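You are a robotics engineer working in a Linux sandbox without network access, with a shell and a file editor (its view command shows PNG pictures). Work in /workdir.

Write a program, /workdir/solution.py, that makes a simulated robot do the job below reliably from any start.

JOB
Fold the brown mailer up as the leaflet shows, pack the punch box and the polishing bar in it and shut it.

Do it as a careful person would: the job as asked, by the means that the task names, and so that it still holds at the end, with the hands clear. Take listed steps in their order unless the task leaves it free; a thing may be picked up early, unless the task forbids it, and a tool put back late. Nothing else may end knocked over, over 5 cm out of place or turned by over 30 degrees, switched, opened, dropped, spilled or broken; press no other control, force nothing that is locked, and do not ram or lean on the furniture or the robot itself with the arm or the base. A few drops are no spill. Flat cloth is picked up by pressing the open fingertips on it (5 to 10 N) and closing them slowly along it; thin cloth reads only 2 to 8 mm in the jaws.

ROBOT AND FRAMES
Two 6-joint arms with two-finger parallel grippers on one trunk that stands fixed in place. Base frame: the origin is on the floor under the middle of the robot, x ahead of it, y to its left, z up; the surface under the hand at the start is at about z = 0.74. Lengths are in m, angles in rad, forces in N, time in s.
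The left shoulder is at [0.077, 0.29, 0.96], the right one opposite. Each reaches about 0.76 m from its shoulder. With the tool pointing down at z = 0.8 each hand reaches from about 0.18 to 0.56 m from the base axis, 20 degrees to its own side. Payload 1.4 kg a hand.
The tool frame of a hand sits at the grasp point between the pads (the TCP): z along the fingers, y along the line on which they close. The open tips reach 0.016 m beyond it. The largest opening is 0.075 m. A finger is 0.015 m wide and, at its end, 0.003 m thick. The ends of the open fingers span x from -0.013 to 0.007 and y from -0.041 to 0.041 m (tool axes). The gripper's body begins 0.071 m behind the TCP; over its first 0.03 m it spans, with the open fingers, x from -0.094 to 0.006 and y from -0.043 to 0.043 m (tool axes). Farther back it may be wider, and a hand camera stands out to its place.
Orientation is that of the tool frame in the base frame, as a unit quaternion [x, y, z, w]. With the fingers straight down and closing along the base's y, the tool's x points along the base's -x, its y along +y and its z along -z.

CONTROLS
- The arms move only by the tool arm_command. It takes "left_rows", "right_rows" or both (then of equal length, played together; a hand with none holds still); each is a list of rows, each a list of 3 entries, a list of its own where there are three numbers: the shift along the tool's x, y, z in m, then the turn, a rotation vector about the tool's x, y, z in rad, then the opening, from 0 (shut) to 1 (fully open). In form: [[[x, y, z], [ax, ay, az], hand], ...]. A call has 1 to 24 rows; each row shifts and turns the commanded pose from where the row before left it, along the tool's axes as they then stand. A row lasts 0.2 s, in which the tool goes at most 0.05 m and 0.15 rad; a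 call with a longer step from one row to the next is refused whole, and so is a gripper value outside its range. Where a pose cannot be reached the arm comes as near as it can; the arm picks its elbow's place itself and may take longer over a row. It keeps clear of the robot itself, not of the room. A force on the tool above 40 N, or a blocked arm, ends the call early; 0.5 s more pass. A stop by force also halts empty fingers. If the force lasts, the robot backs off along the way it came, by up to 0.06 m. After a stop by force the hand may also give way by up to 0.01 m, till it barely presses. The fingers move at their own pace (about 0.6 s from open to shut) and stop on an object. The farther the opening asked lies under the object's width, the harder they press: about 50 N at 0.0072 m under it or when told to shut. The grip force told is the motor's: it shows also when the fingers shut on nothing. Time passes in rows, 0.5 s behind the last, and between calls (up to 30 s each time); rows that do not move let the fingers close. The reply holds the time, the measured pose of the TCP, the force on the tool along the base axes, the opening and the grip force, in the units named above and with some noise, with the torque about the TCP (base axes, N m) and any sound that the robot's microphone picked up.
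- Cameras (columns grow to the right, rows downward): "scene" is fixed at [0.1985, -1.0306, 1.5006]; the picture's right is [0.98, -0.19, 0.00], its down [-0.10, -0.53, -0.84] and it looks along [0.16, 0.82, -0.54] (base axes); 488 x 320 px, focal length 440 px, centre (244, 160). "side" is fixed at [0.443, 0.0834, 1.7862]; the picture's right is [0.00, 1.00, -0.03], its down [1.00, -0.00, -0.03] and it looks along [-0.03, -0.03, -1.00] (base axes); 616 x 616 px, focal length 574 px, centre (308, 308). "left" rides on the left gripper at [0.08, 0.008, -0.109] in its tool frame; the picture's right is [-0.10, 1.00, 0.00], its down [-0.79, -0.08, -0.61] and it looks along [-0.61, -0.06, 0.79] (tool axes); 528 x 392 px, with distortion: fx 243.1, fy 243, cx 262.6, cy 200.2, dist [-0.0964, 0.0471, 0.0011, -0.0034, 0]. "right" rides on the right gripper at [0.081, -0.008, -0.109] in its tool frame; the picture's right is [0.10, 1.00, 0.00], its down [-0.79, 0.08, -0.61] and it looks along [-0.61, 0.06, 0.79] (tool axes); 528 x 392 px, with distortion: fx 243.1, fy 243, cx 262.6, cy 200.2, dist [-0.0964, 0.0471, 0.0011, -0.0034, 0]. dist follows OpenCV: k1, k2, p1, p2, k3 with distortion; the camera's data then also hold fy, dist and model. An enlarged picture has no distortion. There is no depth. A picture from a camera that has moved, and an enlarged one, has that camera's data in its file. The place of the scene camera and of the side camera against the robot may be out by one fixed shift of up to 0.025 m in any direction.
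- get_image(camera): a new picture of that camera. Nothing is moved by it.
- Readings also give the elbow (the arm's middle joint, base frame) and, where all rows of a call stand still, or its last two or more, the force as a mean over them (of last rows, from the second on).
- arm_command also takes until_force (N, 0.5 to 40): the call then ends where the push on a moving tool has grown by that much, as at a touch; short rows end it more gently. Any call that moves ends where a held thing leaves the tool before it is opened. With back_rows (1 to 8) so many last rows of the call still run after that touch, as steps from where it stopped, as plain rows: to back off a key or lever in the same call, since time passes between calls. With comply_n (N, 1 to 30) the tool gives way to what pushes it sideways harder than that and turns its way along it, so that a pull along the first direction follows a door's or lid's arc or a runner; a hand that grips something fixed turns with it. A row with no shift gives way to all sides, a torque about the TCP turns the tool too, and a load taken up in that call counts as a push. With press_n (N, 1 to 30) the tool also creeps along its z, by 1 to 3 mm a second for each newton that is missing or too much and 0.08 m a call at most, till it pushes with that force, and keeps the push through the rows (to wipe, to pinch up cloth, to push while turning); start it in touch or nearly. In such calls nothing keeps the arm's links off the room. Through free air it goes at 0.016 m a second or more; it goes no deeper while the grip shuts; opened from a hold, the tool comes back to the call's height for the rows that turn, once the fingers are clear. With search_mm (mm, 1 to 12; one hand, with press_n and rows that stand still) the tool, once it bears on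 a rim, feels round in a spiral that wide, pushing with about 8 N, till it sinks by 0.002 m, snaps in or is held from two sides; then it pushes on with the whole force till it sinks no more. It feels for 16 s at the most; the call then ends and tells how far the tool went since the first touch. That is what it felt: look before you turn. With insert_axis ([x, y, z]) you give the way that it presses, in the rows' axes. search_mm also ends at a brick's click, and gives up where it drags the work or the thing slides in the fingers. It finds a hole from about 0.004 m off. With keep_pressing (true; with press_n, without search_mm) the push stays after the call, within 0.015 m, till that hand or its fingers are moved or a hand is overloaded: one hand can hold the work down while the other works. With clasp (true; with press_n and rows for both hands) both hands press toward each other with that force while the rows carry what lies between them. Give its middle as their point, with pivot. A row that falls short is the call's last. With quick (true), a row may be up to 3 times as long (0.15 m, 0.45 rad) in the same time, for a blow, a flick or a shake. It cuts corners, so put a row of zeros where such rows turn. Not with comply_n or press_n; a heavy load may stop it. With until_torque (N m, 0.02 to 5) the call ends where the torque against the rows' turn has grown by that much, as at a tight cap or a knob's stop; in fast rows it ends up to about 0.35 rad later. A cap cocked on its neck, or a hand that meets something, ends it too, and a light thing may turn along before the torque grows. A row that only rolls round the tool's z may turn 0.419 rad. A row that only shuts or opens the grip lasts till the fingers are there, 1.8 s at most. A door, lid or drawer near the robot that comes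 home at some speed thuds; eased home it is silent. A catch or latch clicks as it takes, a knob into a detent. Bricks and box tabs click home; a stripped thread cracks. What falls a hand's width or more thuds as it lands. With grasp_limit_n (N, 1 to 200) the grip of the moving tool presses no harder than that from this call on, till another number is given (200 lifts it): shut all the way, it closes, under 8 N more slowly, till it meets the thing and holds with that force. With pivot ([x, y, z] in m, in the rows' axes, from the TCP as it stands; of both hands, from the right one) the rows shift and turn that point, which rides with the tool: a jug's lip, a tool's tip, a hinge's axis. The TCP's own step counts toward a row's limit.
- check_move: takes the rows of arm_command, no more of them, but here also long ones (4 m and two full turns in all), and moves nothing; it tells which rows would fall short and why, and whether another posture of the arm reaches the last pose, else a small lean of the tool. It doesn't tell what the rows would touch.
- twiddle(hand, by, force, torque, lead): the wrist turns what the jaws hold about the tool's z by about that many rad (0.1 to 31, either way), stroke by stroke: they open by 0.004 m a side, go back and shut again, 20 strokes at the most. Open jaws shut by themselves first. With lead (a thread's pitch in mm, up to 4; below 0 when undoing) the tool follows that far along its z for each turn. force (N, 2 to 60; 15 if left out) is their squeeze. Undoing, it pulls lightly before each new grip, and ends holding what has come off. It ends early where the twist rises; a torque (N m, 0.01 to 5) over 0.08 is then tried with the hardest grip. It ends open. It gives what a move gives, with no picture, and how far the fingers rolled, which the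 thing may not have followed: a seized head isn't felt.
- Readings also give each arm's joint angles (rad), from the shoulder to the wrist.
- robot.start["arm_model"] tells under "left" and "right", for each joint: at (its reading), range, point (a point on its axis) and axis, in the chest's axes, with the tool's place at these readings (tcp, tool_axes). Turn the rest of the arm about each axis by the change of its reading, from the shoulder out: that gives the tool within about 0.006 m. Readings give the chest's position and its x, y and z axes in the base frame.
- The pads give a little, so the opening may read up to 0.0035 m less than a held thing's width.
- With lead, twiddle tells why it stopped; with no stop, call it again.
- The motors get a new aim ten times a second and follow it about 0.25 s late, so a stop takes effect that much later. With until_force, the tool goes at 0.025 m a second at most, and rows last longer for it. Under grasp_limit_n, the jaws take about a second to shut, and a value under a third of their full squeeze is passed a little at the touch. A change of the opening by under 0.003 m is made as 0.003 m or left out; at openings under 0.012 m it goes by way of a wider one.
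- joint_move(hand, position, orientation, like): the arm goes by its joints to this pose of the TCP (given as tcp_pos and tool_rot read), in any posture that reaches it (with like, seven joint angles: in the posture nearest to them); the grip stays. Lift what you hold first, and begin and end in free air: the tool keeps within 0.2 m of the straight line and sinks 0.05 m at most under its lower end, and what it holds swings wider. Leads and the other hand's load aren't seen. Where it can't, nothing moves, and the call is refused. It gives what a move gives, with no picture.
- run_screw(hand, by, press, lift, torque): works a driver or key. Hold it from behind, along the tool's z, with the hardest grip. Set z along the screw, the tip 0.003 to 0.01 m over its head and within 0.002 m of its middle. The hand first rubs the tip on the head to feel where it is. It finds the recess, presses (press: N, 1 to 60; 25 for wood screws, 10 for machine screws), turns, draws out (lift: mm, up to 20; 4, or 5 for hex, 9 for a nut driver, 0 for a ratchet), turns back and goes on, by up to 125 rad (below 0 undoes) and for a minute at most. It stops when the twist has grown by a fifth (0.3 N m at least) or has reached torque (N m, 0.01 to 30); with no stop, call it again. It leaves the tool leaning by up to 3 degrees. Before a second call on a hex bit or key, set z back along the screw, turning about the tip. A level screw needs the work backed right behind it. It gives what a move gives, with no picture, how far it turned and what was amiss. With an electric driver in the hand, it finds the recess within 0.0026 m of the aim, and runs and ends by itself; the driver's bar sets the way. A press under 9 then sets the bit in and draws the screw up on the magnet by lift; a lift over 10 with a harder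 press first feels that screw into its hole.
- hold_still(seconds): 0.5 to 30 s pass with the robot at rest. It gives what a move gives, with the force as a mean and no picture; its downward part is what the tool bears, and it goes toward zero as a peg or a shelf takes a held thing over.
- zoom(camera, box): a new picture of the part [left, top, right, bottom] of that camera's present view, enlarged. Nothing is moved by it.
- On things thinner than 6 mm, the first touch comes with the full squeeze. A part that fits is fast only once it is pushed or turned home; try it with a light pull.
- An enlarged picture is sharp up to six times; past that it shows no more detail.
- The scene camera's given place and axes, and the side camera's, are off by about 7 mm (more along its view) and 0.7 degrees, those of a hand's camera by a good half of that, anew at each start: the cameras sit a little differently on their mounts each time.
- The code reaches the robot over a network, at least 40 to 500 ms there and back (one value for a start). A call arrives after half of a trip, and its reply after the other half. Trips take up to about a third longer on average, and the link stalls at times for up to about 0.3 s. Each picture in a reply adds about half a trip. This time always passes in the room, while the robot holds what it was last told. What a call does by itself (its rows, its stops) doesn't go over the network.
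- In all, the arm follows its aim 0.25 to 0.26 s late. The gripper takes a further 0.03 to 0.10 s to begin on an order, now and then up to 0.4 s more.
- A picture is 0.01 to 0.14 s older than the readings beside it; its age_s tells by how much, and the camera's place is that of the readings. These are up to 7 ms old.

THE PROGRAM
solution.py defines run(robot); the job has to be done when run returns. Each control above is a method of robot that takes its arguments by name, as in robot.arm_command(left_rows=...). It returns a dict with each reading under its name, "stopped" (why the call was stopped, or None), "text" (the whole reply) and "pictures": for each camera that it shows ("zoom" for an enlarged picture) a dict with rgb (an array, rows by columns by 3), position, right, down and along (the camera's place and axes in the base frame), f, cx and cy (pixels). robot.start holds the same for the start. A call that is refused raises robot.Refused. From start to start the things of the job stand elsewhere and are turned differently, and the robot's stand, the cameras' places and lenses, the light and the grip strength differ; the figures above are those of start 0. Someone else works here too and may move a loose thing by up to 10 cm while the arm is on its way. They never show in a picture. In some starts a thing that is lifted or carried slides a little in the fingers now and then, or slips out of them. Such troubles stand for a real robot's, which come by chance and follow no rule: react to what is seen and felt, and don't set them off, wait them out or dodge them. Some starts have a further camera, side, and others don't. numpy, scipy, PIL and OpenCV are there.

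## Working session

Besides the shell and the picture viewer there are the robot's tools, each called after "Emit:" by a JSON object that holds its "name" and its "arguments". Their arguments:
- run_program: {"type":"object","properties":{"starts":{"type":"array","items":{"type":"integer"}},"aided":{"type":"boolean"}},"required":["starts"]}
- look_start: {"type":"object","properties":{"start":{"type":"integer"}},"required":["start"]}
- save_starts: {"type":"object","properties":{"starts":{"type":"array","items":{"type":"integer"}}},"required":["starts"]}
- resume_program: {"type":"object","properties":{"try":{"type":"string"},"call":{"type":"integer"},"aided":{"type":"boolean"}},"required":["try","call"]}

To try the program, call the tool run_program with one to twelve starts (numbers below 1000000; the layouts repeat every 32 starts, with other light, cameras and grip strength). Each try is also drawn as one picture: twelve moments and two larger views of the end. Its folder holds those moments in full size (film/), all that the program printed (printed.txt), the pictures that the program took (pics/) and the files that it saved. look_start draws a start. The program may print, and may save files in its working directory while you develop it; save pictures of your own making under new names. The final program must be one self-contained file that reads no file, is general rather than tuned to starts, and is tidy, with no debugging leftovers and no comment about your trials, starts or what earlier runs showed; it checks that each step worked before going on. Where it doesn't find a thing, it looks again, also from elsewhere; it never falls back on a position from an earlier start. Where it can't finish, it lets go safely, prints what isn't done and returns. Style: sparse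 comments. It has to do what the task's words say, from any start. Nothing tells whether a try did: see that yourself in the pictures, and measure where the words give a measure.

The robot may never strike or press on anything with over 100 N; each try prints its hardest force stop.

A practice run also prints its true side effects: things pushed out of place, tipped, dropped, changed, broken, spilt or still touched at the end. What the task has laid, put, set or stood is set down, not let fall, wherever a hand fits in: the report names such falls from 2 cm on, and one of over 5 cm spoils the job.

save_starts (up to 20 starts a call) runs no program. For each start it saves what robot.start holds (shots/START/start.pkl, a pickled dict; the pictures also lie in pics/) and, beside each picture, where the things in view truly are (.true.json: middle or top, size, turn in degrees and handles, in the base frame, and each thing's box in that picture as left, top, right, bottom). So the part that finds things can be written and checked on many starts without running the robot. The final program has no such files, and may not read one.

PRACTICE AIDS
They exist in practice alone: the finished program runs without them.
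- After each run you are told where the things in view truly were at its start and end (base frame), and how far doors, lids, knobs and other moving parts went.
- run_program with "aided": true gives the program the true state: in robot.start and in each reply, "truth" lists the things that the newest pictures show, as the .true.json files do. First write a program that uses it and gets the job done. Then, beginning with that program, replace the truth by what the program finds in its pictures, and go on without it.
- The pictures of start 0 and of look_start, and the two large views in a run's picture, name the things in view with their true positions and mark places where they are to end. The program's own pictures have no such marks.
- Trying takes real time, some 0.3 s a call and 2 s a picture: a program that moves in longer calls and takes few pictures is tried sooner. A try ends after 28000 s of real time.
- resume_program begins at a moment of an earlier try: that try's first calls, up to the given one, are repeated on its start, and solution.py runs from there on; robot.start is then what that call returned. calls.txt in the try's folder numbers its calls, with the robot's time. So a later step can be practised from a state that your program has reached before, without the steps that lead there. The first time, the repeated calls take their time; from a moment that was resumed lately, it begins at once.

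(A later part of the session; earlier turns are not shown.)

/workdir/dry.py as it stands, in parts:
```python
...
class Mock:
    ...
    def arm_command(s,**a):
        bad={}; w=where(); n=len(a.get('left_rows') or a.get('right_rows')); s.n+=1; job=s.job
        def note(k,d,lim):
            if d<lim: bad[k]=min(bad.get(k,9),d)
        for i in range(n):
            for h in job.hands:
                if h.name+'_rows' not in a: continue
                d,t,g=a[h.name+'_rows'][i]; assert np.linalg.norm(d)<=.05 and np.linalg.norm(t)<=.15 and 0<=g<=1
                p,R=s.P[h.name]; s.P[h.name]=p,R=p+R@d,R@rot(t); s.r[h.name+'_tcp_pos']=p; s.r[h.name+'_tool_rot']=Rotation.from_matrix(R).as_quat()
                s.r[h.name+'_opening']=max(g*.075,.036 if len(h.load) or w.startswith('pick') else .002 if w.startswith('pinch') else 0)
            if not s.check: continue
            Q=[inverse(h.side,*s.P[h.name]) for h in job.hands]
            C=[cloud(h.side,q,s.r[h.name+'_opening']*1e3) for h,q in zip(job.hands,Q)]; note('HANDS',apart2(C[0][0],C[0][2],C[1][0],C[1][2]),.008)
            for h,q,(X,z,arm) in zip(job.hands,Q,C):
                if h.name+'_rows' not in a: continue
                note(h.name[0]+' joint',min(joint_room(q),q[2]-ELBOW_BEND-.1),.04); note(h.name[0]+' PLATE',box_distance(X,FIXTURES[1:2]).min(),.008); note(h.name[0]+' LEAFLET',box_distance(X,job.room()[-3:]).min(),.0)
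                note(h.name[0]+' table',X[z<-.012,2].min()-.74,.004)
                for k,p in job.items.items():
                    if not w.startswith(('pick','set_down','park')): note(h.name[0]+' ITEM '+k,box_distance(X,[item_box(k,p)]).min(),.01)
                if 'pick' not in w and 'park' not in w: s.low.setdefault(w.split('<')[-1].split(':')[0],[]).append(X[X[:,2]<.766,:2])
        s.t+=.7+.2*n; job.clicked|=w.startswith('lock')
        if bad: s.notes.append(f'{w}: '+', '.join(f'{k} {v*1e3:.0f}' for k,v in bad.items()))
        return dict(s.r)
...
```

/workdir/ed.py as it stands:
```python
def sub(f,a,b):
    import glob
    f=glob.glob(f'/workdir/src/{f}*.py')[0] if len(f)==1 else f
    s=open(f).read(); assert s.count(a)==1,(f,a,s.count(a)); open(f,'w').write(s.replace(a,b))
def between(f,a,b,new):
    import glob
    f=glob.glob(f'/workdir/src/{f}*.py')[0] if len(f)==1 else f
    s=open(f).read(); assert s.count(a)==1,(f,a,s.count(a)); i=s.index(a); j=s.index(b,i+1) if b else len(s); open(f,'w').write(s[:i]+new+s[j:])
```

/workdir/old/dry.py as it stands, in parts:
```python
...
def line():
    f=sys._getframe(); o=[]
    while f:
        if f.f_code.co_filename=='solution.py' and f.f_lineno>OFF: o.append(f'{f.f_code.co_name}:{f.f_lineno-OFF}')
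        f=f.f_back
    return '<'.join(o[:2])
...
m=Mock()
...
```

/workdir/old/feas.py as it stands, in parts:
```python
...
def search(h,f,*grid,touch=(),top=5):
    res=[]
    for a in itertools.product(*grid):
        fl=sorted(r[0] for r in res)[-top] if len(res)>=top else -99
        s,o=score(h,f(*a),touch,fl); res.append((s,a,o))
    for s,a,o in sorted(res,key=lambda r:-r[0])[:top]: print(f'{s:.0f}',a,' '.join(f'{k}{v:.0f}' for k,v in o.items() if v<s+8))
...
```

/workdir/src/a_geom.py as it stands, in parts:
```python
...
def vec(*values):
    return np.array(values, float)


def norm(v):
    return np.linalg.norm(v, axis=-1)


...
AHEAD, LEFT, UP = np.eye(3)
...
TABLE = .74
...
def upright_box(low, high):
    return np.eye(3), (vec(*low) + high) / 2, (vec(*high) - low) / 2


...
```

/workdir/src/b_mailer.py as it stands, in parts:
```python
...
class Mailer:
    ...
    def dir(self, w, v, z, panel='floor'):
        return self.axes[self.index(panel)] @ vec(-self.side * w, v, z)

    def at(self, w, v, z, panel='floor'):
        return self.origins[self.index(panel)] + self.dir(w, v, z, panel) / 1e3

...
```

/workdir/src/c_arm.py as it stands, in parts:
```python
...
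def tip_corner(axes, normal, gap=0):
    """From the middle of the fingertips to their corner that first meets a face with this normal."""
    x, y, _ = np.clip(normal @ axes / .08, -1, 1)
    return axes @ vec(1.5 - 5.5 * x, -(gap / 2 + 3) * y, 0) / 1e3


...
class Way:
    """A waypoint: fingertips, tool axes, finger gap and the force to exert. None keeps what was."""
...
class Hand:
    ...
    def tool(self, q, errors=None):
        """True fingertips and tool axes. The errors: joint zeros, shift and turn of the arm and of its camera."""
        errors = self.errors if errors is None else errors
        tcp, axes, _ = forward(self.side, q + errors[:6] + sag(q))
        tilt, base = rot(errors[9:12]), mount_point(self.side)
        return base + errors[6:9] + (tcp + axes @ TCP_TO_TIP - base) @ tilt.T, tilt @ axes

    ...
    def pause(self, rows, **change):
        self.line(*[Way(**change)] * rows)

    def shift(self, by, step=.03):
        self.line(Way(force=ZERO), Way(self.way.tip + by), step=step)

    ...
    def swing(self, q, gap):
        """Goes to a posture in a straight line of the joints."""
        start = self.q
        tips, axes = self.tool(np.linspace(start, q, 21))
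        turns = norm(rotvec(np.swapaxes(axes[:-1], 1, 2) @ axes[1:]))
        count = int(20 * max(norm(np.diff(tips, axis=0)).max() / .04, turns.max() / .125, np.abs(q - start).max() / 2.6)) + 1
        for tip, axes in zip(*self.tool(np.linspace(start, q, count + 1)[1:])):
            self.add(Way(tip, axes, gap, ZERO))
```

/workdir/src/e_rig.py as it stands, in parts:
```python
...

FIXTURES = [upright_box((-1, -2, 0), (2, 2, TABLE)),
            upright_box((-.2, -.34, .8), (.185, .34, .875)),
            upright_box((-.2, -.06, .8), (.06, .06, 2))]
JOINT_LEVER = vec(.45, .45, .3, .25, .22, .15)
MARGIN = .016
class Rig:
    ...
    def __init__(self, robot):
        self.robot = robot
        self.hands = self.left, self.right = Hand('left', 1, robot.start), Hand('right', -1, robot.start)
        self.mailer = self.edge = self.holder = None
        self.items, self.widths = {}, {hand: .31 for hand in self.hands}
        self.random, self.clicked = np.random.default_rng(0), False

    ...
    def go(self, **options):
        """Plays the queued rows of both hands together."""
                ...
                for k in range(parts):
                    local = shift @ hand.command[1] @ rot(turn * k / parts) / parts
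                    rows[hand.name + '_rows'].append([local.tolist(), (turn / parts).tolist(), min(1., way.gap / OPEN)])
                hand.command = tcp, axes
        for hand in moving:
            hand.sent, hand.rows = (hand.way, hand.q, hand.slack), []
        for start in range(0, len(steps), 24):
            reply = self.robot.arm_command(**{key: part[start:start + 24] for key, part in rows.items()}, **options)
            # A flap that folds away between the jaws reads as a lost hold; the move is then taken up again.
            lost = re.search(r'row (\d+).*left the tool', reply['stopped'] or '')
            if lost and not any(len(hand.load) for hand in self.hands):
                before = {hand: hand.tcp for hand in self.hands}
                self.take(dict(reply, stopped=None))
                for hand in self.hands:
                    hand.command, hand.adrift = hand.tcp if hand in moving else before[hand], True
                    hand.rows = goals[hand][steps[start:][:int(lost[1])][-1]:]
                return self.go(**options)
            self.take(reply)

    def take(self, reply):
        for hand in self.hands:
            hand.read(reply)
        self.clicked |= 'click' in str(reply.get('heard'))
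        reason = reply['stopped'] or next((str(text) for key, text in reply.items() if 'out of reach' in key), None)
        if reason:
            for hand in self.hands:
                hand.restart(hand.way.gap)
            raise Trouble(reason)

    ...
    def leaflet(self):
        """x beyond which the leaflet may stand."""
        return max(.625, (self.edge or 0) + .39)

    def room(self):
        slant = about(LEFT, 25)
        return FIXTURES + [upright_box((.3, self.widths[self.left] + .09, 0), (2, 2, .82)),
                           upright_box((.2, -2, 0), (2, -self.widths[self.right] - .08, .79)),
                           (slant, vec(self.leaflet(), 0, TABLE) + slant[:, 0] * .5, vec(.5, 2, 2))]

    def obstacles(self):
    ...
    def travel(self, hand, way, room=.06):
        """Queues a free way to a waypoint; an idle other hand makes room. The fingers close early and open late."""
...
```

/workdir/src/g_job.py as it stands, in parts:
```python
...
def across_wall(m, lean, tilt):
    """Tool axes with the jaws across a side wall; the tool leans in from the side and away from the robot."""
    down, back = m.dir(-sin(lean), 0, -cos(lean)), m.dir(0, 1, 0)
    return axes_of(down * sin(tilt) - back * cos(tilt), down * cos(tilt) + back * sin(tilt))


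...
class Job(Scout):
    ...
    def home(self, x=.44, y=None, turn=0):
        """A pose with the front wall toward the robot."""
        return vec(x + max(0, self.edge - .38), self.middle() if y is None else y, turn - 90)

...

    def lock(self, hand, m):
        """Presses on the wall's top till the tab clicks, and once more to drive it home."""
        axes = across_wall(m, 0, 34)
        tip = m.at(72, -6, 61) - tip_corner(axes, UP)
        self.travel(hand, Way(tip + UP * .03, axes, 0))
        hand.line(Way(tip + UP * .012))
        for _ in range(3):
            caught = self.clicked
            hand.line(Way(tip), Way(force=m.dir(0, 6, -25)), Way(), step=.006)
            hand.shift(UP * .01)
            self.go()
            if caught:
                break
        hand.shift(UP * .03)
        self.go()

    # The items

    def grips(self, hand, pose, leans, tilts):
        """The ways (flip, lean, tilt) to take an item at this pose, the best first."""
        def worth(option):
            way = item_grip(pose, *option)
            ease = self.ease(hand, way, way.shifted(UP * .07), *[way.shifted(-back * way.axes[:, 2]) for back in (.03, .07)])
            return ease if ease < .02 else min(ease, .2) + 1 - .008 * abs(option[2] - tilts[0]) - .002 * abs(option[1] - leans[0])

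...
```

```bash
cd /workdir
python3 - <<'E'
from ed import *
sub('e', '''FIXTURES = [upright_box((-1, -2, 0), (2, 2, TABLE)),
            upright_box((-.2, -.34, .8), (.185, .34, .875)),
            upright_box((-.2, -.06, .8), (.06, .06, 2))]
''', '''BODY = [upright_box((-.2, -.44, .8), (.185, .44, .875)), upright_box((-.2, -.06, .8), (.06, .06, 2))]
''')
sub('e', '''        return FIXTURES + [upright_box((.3, self.widths[self.left] + .09, 0), (2, 2, .82)),
                           upright_box((.2, -2, 0), (2, -self.widths[self.right] - .08, .79)),
                           (slant, vec(self.leaflet(), 0, TABLE) + slant[:, 0] * .5, vec(.5, 2, 2))]
''', '''        return [*[(axes, middle, half + self.caution) for axes, middle, half in BODY],
                upright_box((-1, -2, 0), (2, 2, TABLE)),
                upright_box((.3, self.widths[self.left] + .09, 0), (2, 2, .82)),
                upright_box((.2, -2, 0), (2, -self.widths[self.right] - .08, .79)),
                (slant, vec(self.leaflet(), 0, TABLE) + slant[:, 0] * .5, vec(.5, 2, 2))]
''')
sub('e', "self.random, self.clicked = np.random.default_rng(0), False", "self.random, self.clicked, self.caution = np.random.default_rng(0), False, 0")
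sub('e', '''        if reason:
            for hand''', '''        if reason:
            self.caution += .008 * ("robot's body" in reason)
            for hand''')
between('e', "            # A flap that folds away", "            self.take(reply)\n\n    def take", '''            # A flap that folds away between the jaws reads as a lost hold, and a firm push as a block.
            stop = re.search(r'row (\\d+) \\((\\w+) hand\\).*(left the tool|blocked)', reply['stopped'] or '')
            pusher = stop and stop[3] == 'blocked' and getattr(self, stop[2])
            if stop and not any(len(hand.load) for hand in self.hands) and (not pusher or norm(pusher.way.force) > 3):
                before = {hand: hand.tcp for hand in self.hands}
                self.take(dict(reply, stopped=None))
                for hand in self.hands:
                    hand.command, hand.adrift = hand.tcp if hand in moving else before[hand], True
                    hand.rows = goals[hand][steps[start:][:int(stop[1])][-1]:]
                if pusher:
                    pusher.pause(2, force=pusher.way.force * .85)
                return self.go(**options)
''')
sub('c', '''        """Goes to a posture in a straight line of the joints."""''', '''        """Goes to a posture in a straight line of the joints; near the table it arrives slowly."""''')
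sub('c', '''        for tip, axes in zip(*self.tool(np.linspace(start, q, count + 1)[1:])):
''', '''        left = np.r_[count - 1:0:-1, (.6, .3, .12, 0) if tips[-1, 2] < TABLE + .03 else 0] / count
        for tip, axes in zip(*self.tool(q + np.outer(left, start - q))):
''')
between('g', "    def lock(self, hand, m):", "    # The items", '''    def lock(self, hand, m):
        """Presses on the wall's top till the tab clicks, and once more to drive it home."""
        axes, out = across_wall(m, 0, 34), m.dir(1, 0, 0)
        tip = m.at(72, -6, 61) - tip_corner(axes, UP)
        self.travel(hand, Way(tip + UP * .03, axes, 0))
        for _ in range(4):
            caught = self.clicked
            hand.line(Way(tip + UP * .012))
            hand.line(Way(tip), Way(force=m.dir(0, 6, -25)), Way(), step=.006)
            self.go()
            lag = hand.lag()
            hand.shift(UP * .012)
            if lag[2] < -.009:
                tip = tip - out * np.copysign(.004, lag @ out)
            elif caught:
                break
        hand.shift(UP * .03)
        self.go()

''')
E
cat ed.py; sed -n 20,66p src/e_rig.py; sed -i 's/FIXTURES\[1:2\]/BODY[:1]/' dry.py; grep -n "BODY" src/*.py | grep -v BODY_BALLS; nproc
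```

```text
def sub(f,a,b):
    import glob
    f=glob.glob(f'/workdir/src/{f}*.py')[0] if len(f)==1 else f
    s=open(f).read(); assert s.count(a)==1,(f,a,s.count(a)); open(f,'w').write(s.replace(a,b))
def between(f,a,b,new):
    import glob
    f=glob.glob(f'/workdir/src/{f}*.py')[0] if len(f)==1 else f
    s=open(f).read(); assert s.count(a)==1,(f,a,s.count(a)); i=s.index(a); j=s.index(b,i+1) if b else len(s); open(f,'w').write(s[:i]+new+s[j:])

    def go(self, **options):
        """Plays the queued rows of both hands together."""
        moving, count = [hand for hand in self.hands if hand.rows], max(len(hand.rows) for hand in self.hands)
        goals = {hand: hand.rows or [(*hand.command, hand.way)] for hand in self.hands}
        goals = {hand: rows + rows[-1:] * (count - len(rows)) for hand, rows in goals.items()}
        rows, steps = {hand.name + '_rows': [] for hand in moving}, []
        for step in range(count):
            aims = [goals[hand][step] for hand in moving]
            moves = [(tcp - hand.command[0], rotvec(hand.command[1].T @ axes)) for hand, (tcp, axes, _) in zip(moving, aims)]
            parts = int(max(max(norm(shift) / .049, norm(turn) / .148) for shift, turn in moves)) + 1
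            steps += [step] * parts
            for hand, (shift, turn), (tcp, axes, way) in zip(moving, moves, aims):
                for k in range(parts):
                    local = shift @ hand.command[1] @ rot(turn * k / parts) / parts
                    rows[hand.name + '_rows'].append([local.tolist(), (turn / parts).tolist(), min(1., way.gap / OPEN)])
                hand.command = tcp, axes
        for hand in moving:
            hand.sent, hand.rows = (hand.way, hand.q, hand.slack), []
        for start in range(0, len(steps), 24):
            reply = self.robot.arm_command(**{key: part[start:start + 24] for key, part in rows.items()}, **options)
            # A flap that folds away between the jaws reads as a lost hold, and a firm push as a block.
            stop = re.search(r'row (\d+) \((\w+) hand\).*(left the tool|blocked)', reply['stopped'] or '')
            pusher = stop and stop[3] == 'blocked' and getattr(self, stop[2])
            if stop and not any(len(hand.load) for hand in self.hands) and (not pusher or norm(pusher.way.force) > 3):
                before = {hand: hand.tcp for hand in self.hands}
                self.take(dict(reply, stopped=None))
                for hand in self.hands:
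                    hand.command, hand.adrift = hand.tcp if hand in moving else before[hand], True
                    hand.rows = goals[hand][steps[start:][:int(stop[1])][-1]:]
                if pusher:
                    pusher.pause(2, force=pusher.way.force * .85)
                return self.go(**options)
            self.take(reply)

    def take(self, reply):
        for hand in self.hands:
            hand.read(reply)
        self.clicked |= 'click' in str(reply.get('heard'))
        reason = reply['stopped'] or next((str(text) for key, text in reply.items() if 'out of reach' in key), None)
        if reason:
            self.caution += .008 * ("robot's body" in reason)
            for hand in self.hands:
                hand.restart(hand.way.gap)
            raise Trouble(reason)

    def braced(self, hand):
src/e_rig.py:3:BODY = [upright_box((-.2, -.44, .8), (.185, .44, .875)), upright_box((-.2, -.06, .8), (.06, .06, 2))]
src/e_rig.py:95:        return [*[(axes, middle, half + self.caution) for axes, middle, half in BODY],
2
```

```bash
cd /workdir; ls; wc -l src/*.py; ls runs | tail -5
```

```text
a.txt
b.txt
bak
cal.pkl
clr.py
col.pkl
col2.pkl
dev
dr2.py
dry.py
ed.py
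edges.pkl
ends.py
ends2.py
geo.py
hh.py
last.sh
lay.py
lead.py
lk.py
mk.py
mont.py
off.py
old
ortho.py
pics
resume.pkl
runs
shots
solution.py
src
start0
summ.py
sv.py
t.py
t2.py
t3.py
t5.py
t6.py
t7.py
tr.py
tt.py
   103 src/a_geom.py
   161 src/b_mailer.py
   219 src/c_arm.py
   382 src/d_vision.py
   189 src/e_rig.py
   198 src/f_scout.py
   877 src/g_job.py
  2129 total
076_start3223
076_start3227
076_start3229
078_start2004
079_start2004
```

```bash
cd /workdir; diff -r bak/src_075 src
```

```text
diff -r bak/src_075/c_arm.py src/c_arm.py
211c211
<         """Goes to a posture in a straight line of the joints."""
---
>         """Goes to a posture in a straight line of the joints; near the table it arrives slowly."""
216c216,217
<         for tip, axes in zip(*self.tool(np.linspace(start, q, count + 1)[1:])):
---
>         left = np.r_[count - 1:0:-1, (.6, .3, .12, 0) if tips[-1, 2] < TABLE + .03 else 0] / count
>         for tip, axes in zip(*self.tool(q + np.outer(left, start - q))):
diff -r bak/src_075/e_rig.py src/e_rig.py
3,5c3
< FIXTURES = [upright_box((-1, -2, 0), (2, 2, TABLE)),
<             upright_box((-.2, -.34, .8), (.185, .34, .875)),
<             upright_box((-.2, -.06, .8), (.06, .06, 2))]
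---
> BODY = [upright_box((-.2, -.44, .8), (.185, .44, .875)), upright_box((-.2, -.06, .8), (.06, .06, 2))]
18c16
<         self.random, self.clicked = np.random.default_rng(0), False
---
>         self.random, self.clicked, self.caution = np.random.default_rng(0), False, 0
43,45c41,44
<             # A flap that folds away between the jaws reads as a lost hold; the move is then taken up again.
<             lost = re.search(r'row (\d+).*left the tool', reply['stopped'] or '')
<             if lost and not any(len(hand.load) for hand in self.hands):
---
>             # A flap that folds away between the jaws reads as a lost hold, and a firm push as a block.
>             stop = re.search(r'row (\d+) \((\w+) hand\).*(left the tool|blocked)', reply['stopped'] or '')
>             pusher = stop and stop[3] == 'blocked' and getattr(self, stop[2])
>             if stop and not any(len(hand.load) for hand in self.hands) and (not pusher or norm(pusher.way.force) > 3):
50c49,51
<                     hand.rows = goals[hand][steps[start:][:int(lost[1])][-1]:]
---
>                     hand.rows = goals[hand][steps[start:][:int(stop[1])][-1]:]
>                 if pusher:
>                     pusher.pause(2, force=pusher.way.force * .85)
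59a61
>             self.caution += .008 * ("robot's body" in reason)
93,95c95,99
<         return FIXTURES + [upright_box((.3, self.widths[self.left] + .09, 0), (2, 2, .82)),
<                            upright_box((.2, -2, 0), (2, -self.widths[self.right] - .08, .79)),
<                            (slant, vec(self.leaflet(), 0, TABLE) + slant[:, 0] * .5, vec(.5, 2, 2))]
---
>         return [*[(axes, middle, half + self.caution) for axes, middle, half in BODY],
>                 upright_box((-1, -2, 0), (2, 2, TABLE)),
>                 upright_box((.3, self.widths[self.left] + .09, 0), (2, 2, .82)),
>                 upright_box((.2, -2, 0), (2, -self.widths[self.right] - .08, .79)),
>                 (slant, vec(self.leaflet(), 0, TABLE) + slant[:, 0] * .5, vec(.5, 2, 2))]
diff -r bak/src_075/g_job.py src/g_job.py
502c502
<         axes = across_wall(m, 0, 34)
---
>         axes, out = across_wall(m, 0, 34), m.dir(1, 0, 0)
505,506c505
<         hand.line(Way(tip + UP * .012))
<         for _ in range(3):
---
>         for _ in range(4):
507a507
>             hand.line(Way(tip + UP * .012))
509d508
<             hand.shift(UP * .01)
511c510,514
<             if caught:
---
>             lag = hand.lag()
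>             hand.shift(UP * .012)
>             if lag[2] < -.009:
>                 tip = tip - out * np.copysign(.004, lag @ out)
>             elif caught:
```

```bash
cd /workdir; cat src/a_geom.py src/c_arm.py src/e_rig.py
```

```text
"""Folds the brown mailer up, packs the punch box and the polishing bar in it and shuts it.

Base-frame lengths are in m. Places on the mailer and finger gaps are in mm, creases and yaws in degrees.
"""
import itertools
import re
from contextlib import suppress
from dataclasses import dataclass, replace
from functools import partial

import cv2
import numpy as np
from scipy.optimize import least_squares, minimize
from scipy.sparse.csgraph import dijkstra
from scipy.spatial.distance import cdist
from scipy.spatial.transform import Rotation


class Trouble(Exception):
    """A step could not be carried through."""


# ---------------------------------------------------------------- geometry

def vec(*values):
    return np.array(values, float)


def norm(v):
    return np.linalg.norm(v, axis=-1)


def unit(v):
    return v / np.maximum(norm(v), 1e-12)[..., None]


def sin(degrees):
    return np.sin(np.radians(degrees))


def cos(degrees):
    return np.cos(np.radians(degrees))


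def wrap(degrees, period=360):
    return (degrees + period / 2) % period - period / 2


def rot(vector):
    return Rotation.from_rotvec(vector).as_matrix()


def rotvec(matrix):
    return Rotation.from_matrix(matrix).as_rotvec()


def about(axis, degrees):
    return rot(axis * np.radians(degrees))


def axes_of(x, z):
    return np.stack([x, np.cross(z, x), z], -1)


AHEAD, LEFT, UP = np.eye(3)
ZERO = np.zeros(3)
DOWN = np.diag([-1., 1., -1.])
TABLE = .74


def box_distance(points, boxes):
    """Signed distance from each point to the nearest of the boxes (axes, middle, half size)."""
    axes, middle, half = (np.array(part) for part in zip(*boxes))
    local = points.reshape(-1, 3) @ axes - middle[:, None] @ axes
    out = np.abs(local) - half[:, None]
    return (norm(np.maximum(out, 0)) + np.minimum(out.max(-1), 0)).min(0).reshape(points.shape[:-1])


def upright_box(low, high):
    return np.eye(3), (vec(*low) + high) / 2, (vec(*high) - low) / 2


def in_polygon(outline, points):
    a, b = outline[:, None], np.roll(outline, -1, 0)[:, None]
    rise = b[..., 1] - a[..., 1]
    cut = a[..., 0] + (points[:, 1] - a[..., 1]) * (b[..., 0] - a[..., 0]) / np.where(rise == 0, 1, rise)
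    return (((a[..., 1] > points[:, 1]) != (b[..., 1] > points[:, 1])) & (points[:, 0] < cut)).sum(0) % 2 == 1


def apart(balls, others):
    """Distance from each ball (x, y, z, radius) to the nearest of the others."""
    gaps = cdist(balls[..., :3].reshape(-1, 3), others[:, :3]) - others[:, 3]
    return gaps.min(1).reshape(balls.shape[:-1]) - balls[..., 3]


def shaded(eye, points, balls):
    """Which points are hidden from the eye by the balls."""
    ray, to = unit(points - eye), balls[:, :3] - eye
    along = ray @ to.T
    hit = (to * to).sum(1) - along ** 2 < balls[:, 3] ** 2
    return (hit & (along > 0) & (along - balls[:, 3] < norm(points - eye)[:, None])).any(1)


# ---------------------------------------------------------------- the arms

Q_LOW = vec(-2.583, -1.536, .39, -1.536, .035, -2.059)
Q_HIGH = vec(3.019, 2.059, 3.054, 1.536, 3.107, 2.059)
UPPER_ARM, FOREARM, ELBOW_BEND, WRIST = .264, .2522, .2402, .074
WRIST_TO_TCP, TCP_TO_TIP = vec(.0438, 0, .1665), vec(0, 0, .016)
STIFFNESS, FRICTION = vec(80, 80, 80, 10, 10, 10), vec(.3, .55, .55, .06, .05, .05)
GIVE = vec(0, .018, .013, .084, .105, 0)
CAMERA_MOUNT = {1: (vec(.080, .008, -.1093), rot(np.radians([-28.45, -31.38, 91.8]))),
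                -1: (vec(.080, -.008, -.1086), rot(np.radians([-30.58, -27.72, 81.1])))}
OPEN = 75
FINGER_BALLS = vec((1.5, 1.5, 11, 5), (0, 2, 2, 7), (-10, 2, 1, 6), (-1, 3, -11, 8), (-19, 3, -11, 8), (-2, 6, -27, 10),
                   (-19, 5, -27, 10), (-34, 4, -28, 8), (-4, 9, -45, 12), (-28, 8, -45, 12), (-54, 6, -45, 10),
                   (-78, 6, -54, 10)) / 1e3
BODY_BALLS = vec(*[(x, y, -80, 24) for x in (-74, -44, -14) for y in (-23, 0, 23)],
                 *[(-43, 0, z, 33) for z in (-115, -150, -185)],
                 (15, 0, -122, 13), (42, 0, -122, 13), (86, -10, -122, 24), (86, 10, -122, 24)) / 1e3


def mount_point(side):
    return vec(.06, .3 * side, .96)


def forward(side, q):
    """TCP, tool axes and the arm's joint places; q may be a stack of postures."""
    q = np.asarray(q)[..., None]
    yaw = -side * q[..., 0, :]
    out, across = AHEAD * np.cos(yaw) + LEFT * np.sin(yaw), LEFT * np.cos(yaw) - AHEAD * np.sin(yaw)

    def link(pitch):
        return out * np.sin(pitch) + UP * np.cos(pitch)

    pitch = q[..., 1:4, :].sum(-2)
    shoulder = mount_point(side) + .02 * out
    elbow = shoulder + UPPER_ARM * link(q[..., 1, :])
    cuff = elbow + FOREARM * link(q[..., 1, :] + q[..., 2, :] - ELBOW_BEND)
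    wrist = cuff + WRIST * link(pitch)
    axes = (np.stack([link(pitch + np.pi / 2), across, link(pitch)], -1)
            @ rot(-side * (q[..., 4, :] - np.pi / 2) * AHEAD) @ rot(-side * q[..., 5, :] * UP))
    return wrist + axes @ WRIST_TO_TCP, axes, (shoulder, elbow, cuff, wrist, across)


def inverse(side, tcp, axes):
    """The posture for a TCP pose, or None beyond the arm's length."""
    wrist = tcp - axes @ WRIST_TO_TCP - mount_point(side)
    yaw = np.arctan2(wrist[1], wrist[0])
    out, across, z = vec(np.cos(yaw), np.sin(yaw), 0), vec(-np.sin(yaw), np.cos(yaw), 0), axes[:, 2]
    pitch = np.arctan2(z @ out, z[2]) % (2 * np.pi)
    reach, height = wrist @ out - .02 - WRIST * np.sin(pitch), wrist[2] - WRIST * np.cos(pitch)
    fold = (reach ** 2 + height ** 2 - UPPER_ARM ** 2 - FOREARM ** 2) / (2 * UPPER_ARM * FOREARM)
    if abs(fold) > 1:
        return None
    elbow = np.arccos(fold)
    lift = np.arctan2(reach, height) - np.arctan2(FOREARM * np.sin(elbow), UPPER_ARM + FOREARM * fold)
    x = out * np.cos(pitch) - UP * np.sin(pitch)
    return vec(-side * yaw, lift, elbow + ELBOW_BEND, pitch - lift - elbow - ELBOW_BEND,
               np.pi / 2 + side * np.arcsin(np.clip(z @ across, -1, 1)),
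               -side * np.arctan2(axes[:, 0] @ np.cross(z, x), axes[:, 0] @ x))


def sag(q):
    """How far the joints give under the arm's weight, beyond their readings."""
    lift, elbow, cuff, wrist = (q[..., k] for k in (1, 2, 3, 4))
    pitch = lift + elbow + cuff
    hand = (WRIST + .05 * np.sin(wrist)) * np.sin(pitch)
    forearm = hand + FOREARM * np.sin(lift + elbow - ELBOW_BEND)
    levers = [0 * lift, forearm + UPPER_ARM * np.sin(lift), forearm, hand, -.05 * np.cos(wrist) * np.cos(pitch), 0 * lift]
    return np.stack(levers, -1) * GIVE


def joint_room(q):
    return -1 if q is None else min((q - Q_LOW).min(), (Q_HIGH - q).min())


def tip_corner(axes, normal, gap=0):
    """From the middle of the fingertips to their corner that first meets a face with this normal."""
    x, y, _ = np.clip(normal @ axes / .08, -1, 1)
    return axes @ vec(1.5 - 5.5 * x, -(gap / 2 + 3) * y, 0) / 1e3


@dataclass
class Way:
    """A waypoint: fingertips, tool axes, finger gap and the force to exert. None keeps what was."""
    tip: np.ndarray = None
    axes: np.ndarray = None
    gap: float = None
    force: np.ndarray = None

    def shifted(self, by):
        return replace(self, tip=self.tip + by)


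class Hand:
    """One arm: its calibration, the waypoint it is sent to and the rows that wait to be played."""

    def __init__(self, name, side, reading):
        self.name, self.side = name, side
        self.errors = np.zeros(18)
        self.load = np.zeros((0, 4))
        self.read(reading)
        self.restart(min(OPEN, self.opening))
        self.adrift = False

    def read(self, reading):
        self.tcp = vec(*reading[self.name + '_tcp_pos']), Rotation.from_quat(reading[self.name + '_tool_rot']).as_matrix()
        self.measured = inverse(self.side, *self.tcp)
        self.opening, self.angles = reading[self.name + '_opening'] * 1e3, list(reading[self.name + '_joint angles'])

    def restart(self, gap):
        self.command, self.sent = self.tcp, (Way(*self.tool(self.measured), gap, ZERO), self.measured, np.zeros(6))
        self.adrift = True
        self.cancel()

    def calibrate(self, errors):
        self.errors = errors
        self.sent = replace(self.way, **dict(zip(('tip', 'axes'), self.tool(self.q)))), self.q, self.slack
        self.cancel()

    def cancel(self):
        self.way, self.q, self.slack, self.rows = *self.sent, []

    def tool(self, q, errors=None):
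        """True fingertips and tool axes. The errors: joint zeros, shift and turn of the arm and of its camera."""
        errors = self.errors if errors is None else errors
        tcp, axes, _ = forward(self.side, q + errors[:6] + sag(q))
        tilt, base = rot(errors[9:12]), mount_point(self.side)
        return base + errors[6:9] + (tcp + axes @ TCP_TO_TIP - base) @ tilt.T, tilt @ axes

    def posture(self, tip, axes):
        tilt, base = rot(self.errors[9:12]), mount_point(self.side)
        q = inverse(self.side, base + (tip - axes @ TCP_TO_TIP - base - self.errors[6:9]) @ tilt, tilt.T @ axes)
        return None if q is None else q - self.errors[:6] - sag(q - self.errors[:6])

    def reach(self, way):
        """The posture for a waypoint. At the arm's limits the tool leans a little, while its tips keep their place."""
        def misfit(q):
            tip, axes = self.tool(q)
            return np.r_[(tip - way.tip) * 60, rotvec(axes @ way.axes.T)]

        q, limits = self.posture(way.tip, way.axes), (Q_LOW + .02, Q_HIGH - .02)
        if joint_room(q) > .02:
            return q
        fit = least_squares(misfit, np.clip(self.q if q is None else q, *limits), bounds=limits, xtol=1e-5)
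        if norm(fit.fun) > np.radians(15):
            raise Trouble(f'the {self.name} arm cannot reach')
        return fit.x

    def camera(self, q, errors=None):
        errors = self.errors if errors is None else errors
        tip, axes = self.tool(q, errors)
        place, turn = CAMERA_MOUNT[self.side]
        return tip + axes @ (place + errors[12:15] - TCP_TO_TIP), axes @ rot(errors[15:]) @ turn

    def aim(self, azimuth, lean, roll=0):
        """Tool axes: the fingers lean by so much toward an azimuth, counted from ahead toward the other side."""
        return about(UP, -self.side * azimuth) @ about(LEFT, -lean) @ DOWN @ about(UP, -self.side * roll)

    def balls(self, q, gap=None):
        """Balls (x, y, z, radius) that fill the hand, its load and the arm; q may be a stack."""
        finger = FINGER_BALLS + vec(0, (self.way.gap if gap is None else gap) / 2e3, 0, 0)
        local = np.vstack([finger, finger * vec(1, -1, 1, 1), self.load, BODY_BALLS])
        tip, axes = self.tool(q)
        places = tip[..., None, :] + (local[:, :3] - TCP_TO_TIP) @ np.swapaxes(axes, -1, -2)
        shoulder, elbow, cuff, wrist, across = forward(self.side, q + self.errors[:6])[2]
        motor = np.cross(unit(wrist - cuff), across)
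        knee = elbow + .057 * np.cross(unit(cuff - elbow), across)
        arm = [(wrist + k * motor, .038) for k in (.04, .065, .088)] + [((wrist + cuff) / 2, .034)]
        arm += [(cuff + (knee - cuff) * k, .046) for k in np.linspace(0, 1, 7)]
        arm += [(elbow + (shoulder - elbow) * k, .05) for k in np.linspace(0, 1, 5)]
        places = np.concatenate([places, np.stack([place for place, _ in arm], -2)], -2)
        radii = np.broadcast_to(np.r_[local[:, 3], [radius for _, radius in arm]], places.shape[:-1])
        return np.concatenate([places, radii[..., None]], -1)

    def jacobian(self, q):
        tips = self.tool(q + np.vstack([np.zeros(6), np.eye(6) * 1e-5]))[0]
        return (tips[1:] - tips[0]).T / 1e-5

    def lag(self):
        """How far the fingertips are from their waypoint."""
        return self.tool(self.measured)[0] - self.way.tip

    def add(self, way):
        """Queues one row. The joints are springs, so the command leads by the force and by their friction."""
        q = self.reach(way)
        self.slack = np.clip(self.slack + (q - self.q) / .004, -1, 1)
        lead = (way.force @ self.jacobian(q) + .8 * FRICTION * self.slack) / STIFFNESS
        self.rows.append((*forward(self.side, np.clip(q + lead, Q_LOW, Q_HIGH))[:2], way))
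        self.q, self.way = q, way

    def line(self, *ways, step=.03):
        for way in ways:
            a = self.way
            b = replace(a, **{key: value for key, value in vars(way).items() if value is not None})
            turn = rotvec(a.axes.T @ b.axes)
            count = int(np.ceil(max(1, norm(b.tip - a.tip) / step, norm(turn) / .09, norm(b.force - a.force) / 3.5) - 1e-6))
            for k in np.arange(1, count + 1) / count:
                self.add(Way(a.tip + (b.tip - a.tip) * k, a.axes @ rot(turn * k), b.gap, a.force + (b.force - a.force) * k))

    def pause(self, rows, **change):
        self.line(*[Way(**change)] * rows)

    def shift(self, by, step=.03):
        self.line(Way(force=ZERO), Way(self.way.tip + by), step=step)

    def withdraw(self, distance, gap=None):
        self.line(Way(gap=gap, force=ZERO))
        self.pause(2)
        self.shift(-distance * self.way.axes[:, 2])

    def swing(self, q, gap):
        """Goes to a posture in a straight line of the joints; near the table it arrives slowly."""
        start = self.q
        tips, axes = self.tool(np.linspace(start, q, 21))
        turns = norm(rotvec(np.swapaxes(axes[:-1], 1, 2) @ axes[1:]))
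        count = int(20 * max(norm(np.diff(tips, axis=0)).max() / .04, turns.max() / .125, np.abs(q - start).max() / 2.6)) + 1
        left = np.r_[count - 1:0:-1, (.6, .3, .12, 0) if tips[-1, 2] < TABLE + .03 else 0] / count
        for tip, axes in zip(*self.tool(q + np.outer(left, start - q))):
            self.add(Way(tip, axes, gap, ZERO))

# ---------------------------------------------------------------- the robot

BODY = [upright_box((-.2, -.44, .8), (.185, .44, .875)), upright_box((-.2, -.06, .8), (.06, .06, 2))]
JOINT_LEVER = vec(.45, .45, .3, .25, .22, .15)
MARGIN = .016


class Rig:
    """Moves the two arms round what is known to be in the way."""

    def __init__(self, robot):
        self.robot = robot
        self.hands = self.left, self.right = Hand('left', 1, robot.start), Hand('right', -1, robot.start)
        self.mailer = self.edge = self.holder = None
        self.items, self.widths = {}, {hand: .31 for hand in self.hands}
        self.random, self.clicked, self.caution = np.random.default_rng(0), False, 0

    def other(self, hand):
        return self.right if hand is self.left else self.left

    def go(self, **options):
        """Plays the queued rows of both hands together."""
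        moving, count = [hand for hand in self.hands if hand.rows], max(len(hand.rows) for hand in self.hands)
        goals = {hand: hand.rows or [(*hand.command, hand.way)] for hand in self.hands}
        goals = {hand: rows + rows[-1:] * (count - len(rows)) for hand, rows in goals.items()}
        rows, steps = {hand.name + '_rows': [] for hand in moving}, []
        for step in range(count):
            aims = [goals[hand][step] for hand in moving]
            moves = [(tcp - hand.command[0], rotvec(hand.command[1].T @ axes)) for hand, (tcp, axes, _) in zip(moving, aims)]
            parts = int(max(max(norm(shift) / .049, norm(turn) / .148) for shift, turn in moves)) + 1
            steps += [step] * parts
            for hand, (shift, turn), (tcp, axes, way) in zip(moving, moves, aims):
                for k in range(parts):
                    local = shift @ hand.command[1] @ rot(turn * k / parts) / parts
                    rows[hand.name + '_rows'].append([local.tolist(), (turn / parts).tolist(), min(1., way.gap / OPEN)])
                hand.command = tcp, axes
        for hand in moving:
            hand.sent, hand.rows = (hand.way, hand.q, hand.slack), []
        for start in range(0, len(steps), 24):
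            reply = self.robot.arm_command(**{key: part[start:start + 24] for key, part in rows.items()}, **options)
            # A flap that folds away between the jaws reads as a lost hold, and a firm push as a block.
            stop = re.search(r'row (\d+) \((\w+) hand\).*(left the tool|blocked)', reply['stopped'] or '')
            pusher = stop and stop[3] == 'blocked' and getattr(self, stop[2])
            if stop and not any(len(hand.load) for hand in self.hands) and (not pusher or norm(pusher.way.force) > 3):
                before = {hand: hand.tcp for hand in self.hands}
                self.take(dict(reply, stopped=None))
                for hand in self.hands:
                    hand.command, hand.adrift = hand.tcp if hand in moving else before[hand], True
                    hand.rows = goals[hand][steps[start:][:int(stop[1])][-1]:]
                if pusher:
                    pusher.pause(2, force=pusher.way.force * .85)
                return self.go(**options)
            self.take(reply)

    def take(self, reply):
        for hand in self.hands:
            hand.read(reply)
        self.clicked |= 'click' in str(reply.get('heard'))
        reason = reply['stopped'] or next((str(text) for key, text in reply.items() if 'out of reach' in key), None)
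        if reason:
            self.caution += .008 * ("robot's body" in reason)
            for hand in self.hands:
                hand.restart(hand.way.gap)
            raise Trouble(reason)

    def braced(self, hand):
        """Plays the hand's rows while the other hand leans against their push."""
        other, share = self.other(hand), vec(.8, .8, .5)
        force = other.way.force + hand.sent[0].force * share
        for _, _, way in hand.rows:
            other.add(replace(other.way, force=force - way.force * share))
        self.go()

    def settle(self, hand):
        """Plays the queued rows, then makes up for what a dragged load has held the hand back."""
        self.go()
        goal = hand.way.tip
        for _ in range(2):
            short = (goal - hand.way.tip - hand.lag()) * (1, 1, 0)
            if norm(short) > .005 and self.ease(hand, hand.way.shifted(short)) > 0:
                hand.line(hand.way.shifted(short), Way(), step=.008)
                self.go()
        hand.line(Way(goal), step=.012)

    def wait(self, seconds):
        self.go()
        self.take(self.robot.hold_still(seconds=seconds))

    def leaflet(self):
        """x beyond which the leaflet may stand."""
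        return max(.625, (self.edge or 0) + .39)

    def room(self):
        slant = about(LEFT, 25)
        return [*[(axes, middle, half + self.caution) for axes, middle, half in BODY],
                upright_box((-1, -2, 0), (2, 2, TABLE)),
                upright_box((.3, self.widths[self.left] + .09, 0), (2, 2, .82)),
                upright_box((.2, -2, 0), (2, -self.widths[self.right] - .08, .79)),
                (slant, vec(self.leaflet(), 0, TABLE) + slant[:, 0] * .5, vec(.5, 2, 2))]

    def obstacles(self):
        items = [item_box(name, pose) for name, pose in self.items.items()]
        return self.room() + items + (self.mailer.boxes() if self.mailer else [])

    def ease(self, hand, *ways):
        """How much room the joints have at the worst of these waypoints; below 0 if one cannot be taken."""
        postures = [hand.posture(way.tip, way.axes) for way in ways]
        least = min(map(joint_room, postures))
        if least < 0:
            return -1
        balls = hand.balls(np.array(postures), 0)[:, 2 * len(FINGER_BALLS) + len(hand.load):]
        return least - .03 if (box_distance(balls[..., :3], self.room()) > balls[..., 3]).all() else -1

    def clearance(self, hand, balls):
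        """How far each ball of this arm is from the room's things and from the space kept round the other arm."""
        other = self.other(hand)
        return np.minimum(box_distance(balls[..., :3], self.obstacles()) - balls[..., 3],
                          apart(balls, other.balls(other.q)) - .014)

    def route(self, hand, goal, gap):
        """Postures that lead to the goal: the shortest free way through a map that is checked only where needed."""
        ends = hand.balls(np.array([hand.q, goal]), gap)
        given = self.clearance(hand, ends) - .003

        def free(a, b, margin):
            balls = hand.balls(np.linspace(a, b, int(np.abs(b - a) @ JOINT_LEVER / .025) + 3), gap)
            eased = given[:, None] + .25 * norm(balls[..., :3] - ends[:, None, :, :3])
            return (self.clearance(hand, balls) >= np.minimum(margin, eased.min(0))).all()

        if free(hand.q, goal, MARGIN):
            return [goal]
        nodes = [hand.q, goal, hand.posture(vec(.33, .3 * hand.side, .97), hand.aim(50, 15))]
        for tip, axes in zip(*hand.tool(np.array(nodes[:2]))):
            for way in (UP, -axes[:, 2], LEFT * hand.side, unit(UP + LEFT * hand.side)):
                nodes += [hand.posture(tip + way * length, axes) for length in (.04, .1)]
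        for margin, more in ((MARGIN, 30), (MARGIN * .7, 50), (MARGIN * .4, 80)):
            for blend in self.random.dirichlet((1, 1, .5), more):
                nodes.append(blend @ np.array(nodes[:3]) + self.random.normal(0, .07, 6) / JOINT_LEVER * .7)
            nodes = nodes[:2] + [q for q in nodes[2:] if joint_room(q) > .03 and free(q, q, margin)]
            cost = cdist(*[np.array(nodes) * JOINT_LEVER] * 2) + .02
            checked = set()
            for _ in range(400):
                before = dijkstra(cost, indices=1, return_predecessors=True)[1]
                if before[0] < 0:
                    break
                path = [0]
                while path[-1] != 1:
                    path.append(before[path[-1]])
                for a, b in zip(path, path[1:]):
                    if (a, b) not in checked and not free(nodes[a], nodes[b], margin):
                        cost[a, b] = cost[b, a] = np.inf
                        break
                    checked.add((a, b))
                else:
                    return [nodes[k] for k in path[1:]]
        raise Trouble(f'the {hand.name} arm finds no free way')

    def travel(self, hand, way, room=.06):
        """Queues a free way to a waypoint; an idle other hand makes room. The fingers close early and open late."""
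        goal, other = hand.reach(way), self.other(hand)
        if other.way.gap == OPEN and apart(hand.balls(goal, way.gap), other.balls(other.q)).min() < room:
            self.go()
            self.retire(other)
        start = len(hand.rows)
        for q in self.route(hand, goal, way.gap):
            hand.swing(q, min(way.gap, hand.way.gap))
        for _, _, passed in hand.rows[start:][-4:]:
            passed.gap = way.gap

    def visit(self, hand, q):
        self.travel(hand, Way(*hand.tool(q), OPEN), 0)
        hand.pause(1)
        self.anchor(hand)

    def retire(self, *hands):
        for hand in hands:
            self.travel(hand, Way(vec(.31, .3 * hand.side, .98), hand.aim(55, 32), OPEN), -1)
            self.anchor(hand)

    def anchor(self, hand):
        """Plays the queued rows. After a stop the commanded pose is known only roughly; a joint move sets it anew."""
        self.go()
        if hand.adrift:
            with suppress(self.robot.Refused):
                self.take(self.robot.joint_move(hand=hand.name, position=hand.command[0].tolist(), like=hand.angles,
                                                orientation=Rotation.from_matrix(hand.command[1]).as_quat().tolist()))
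            hand.adrift = False
```

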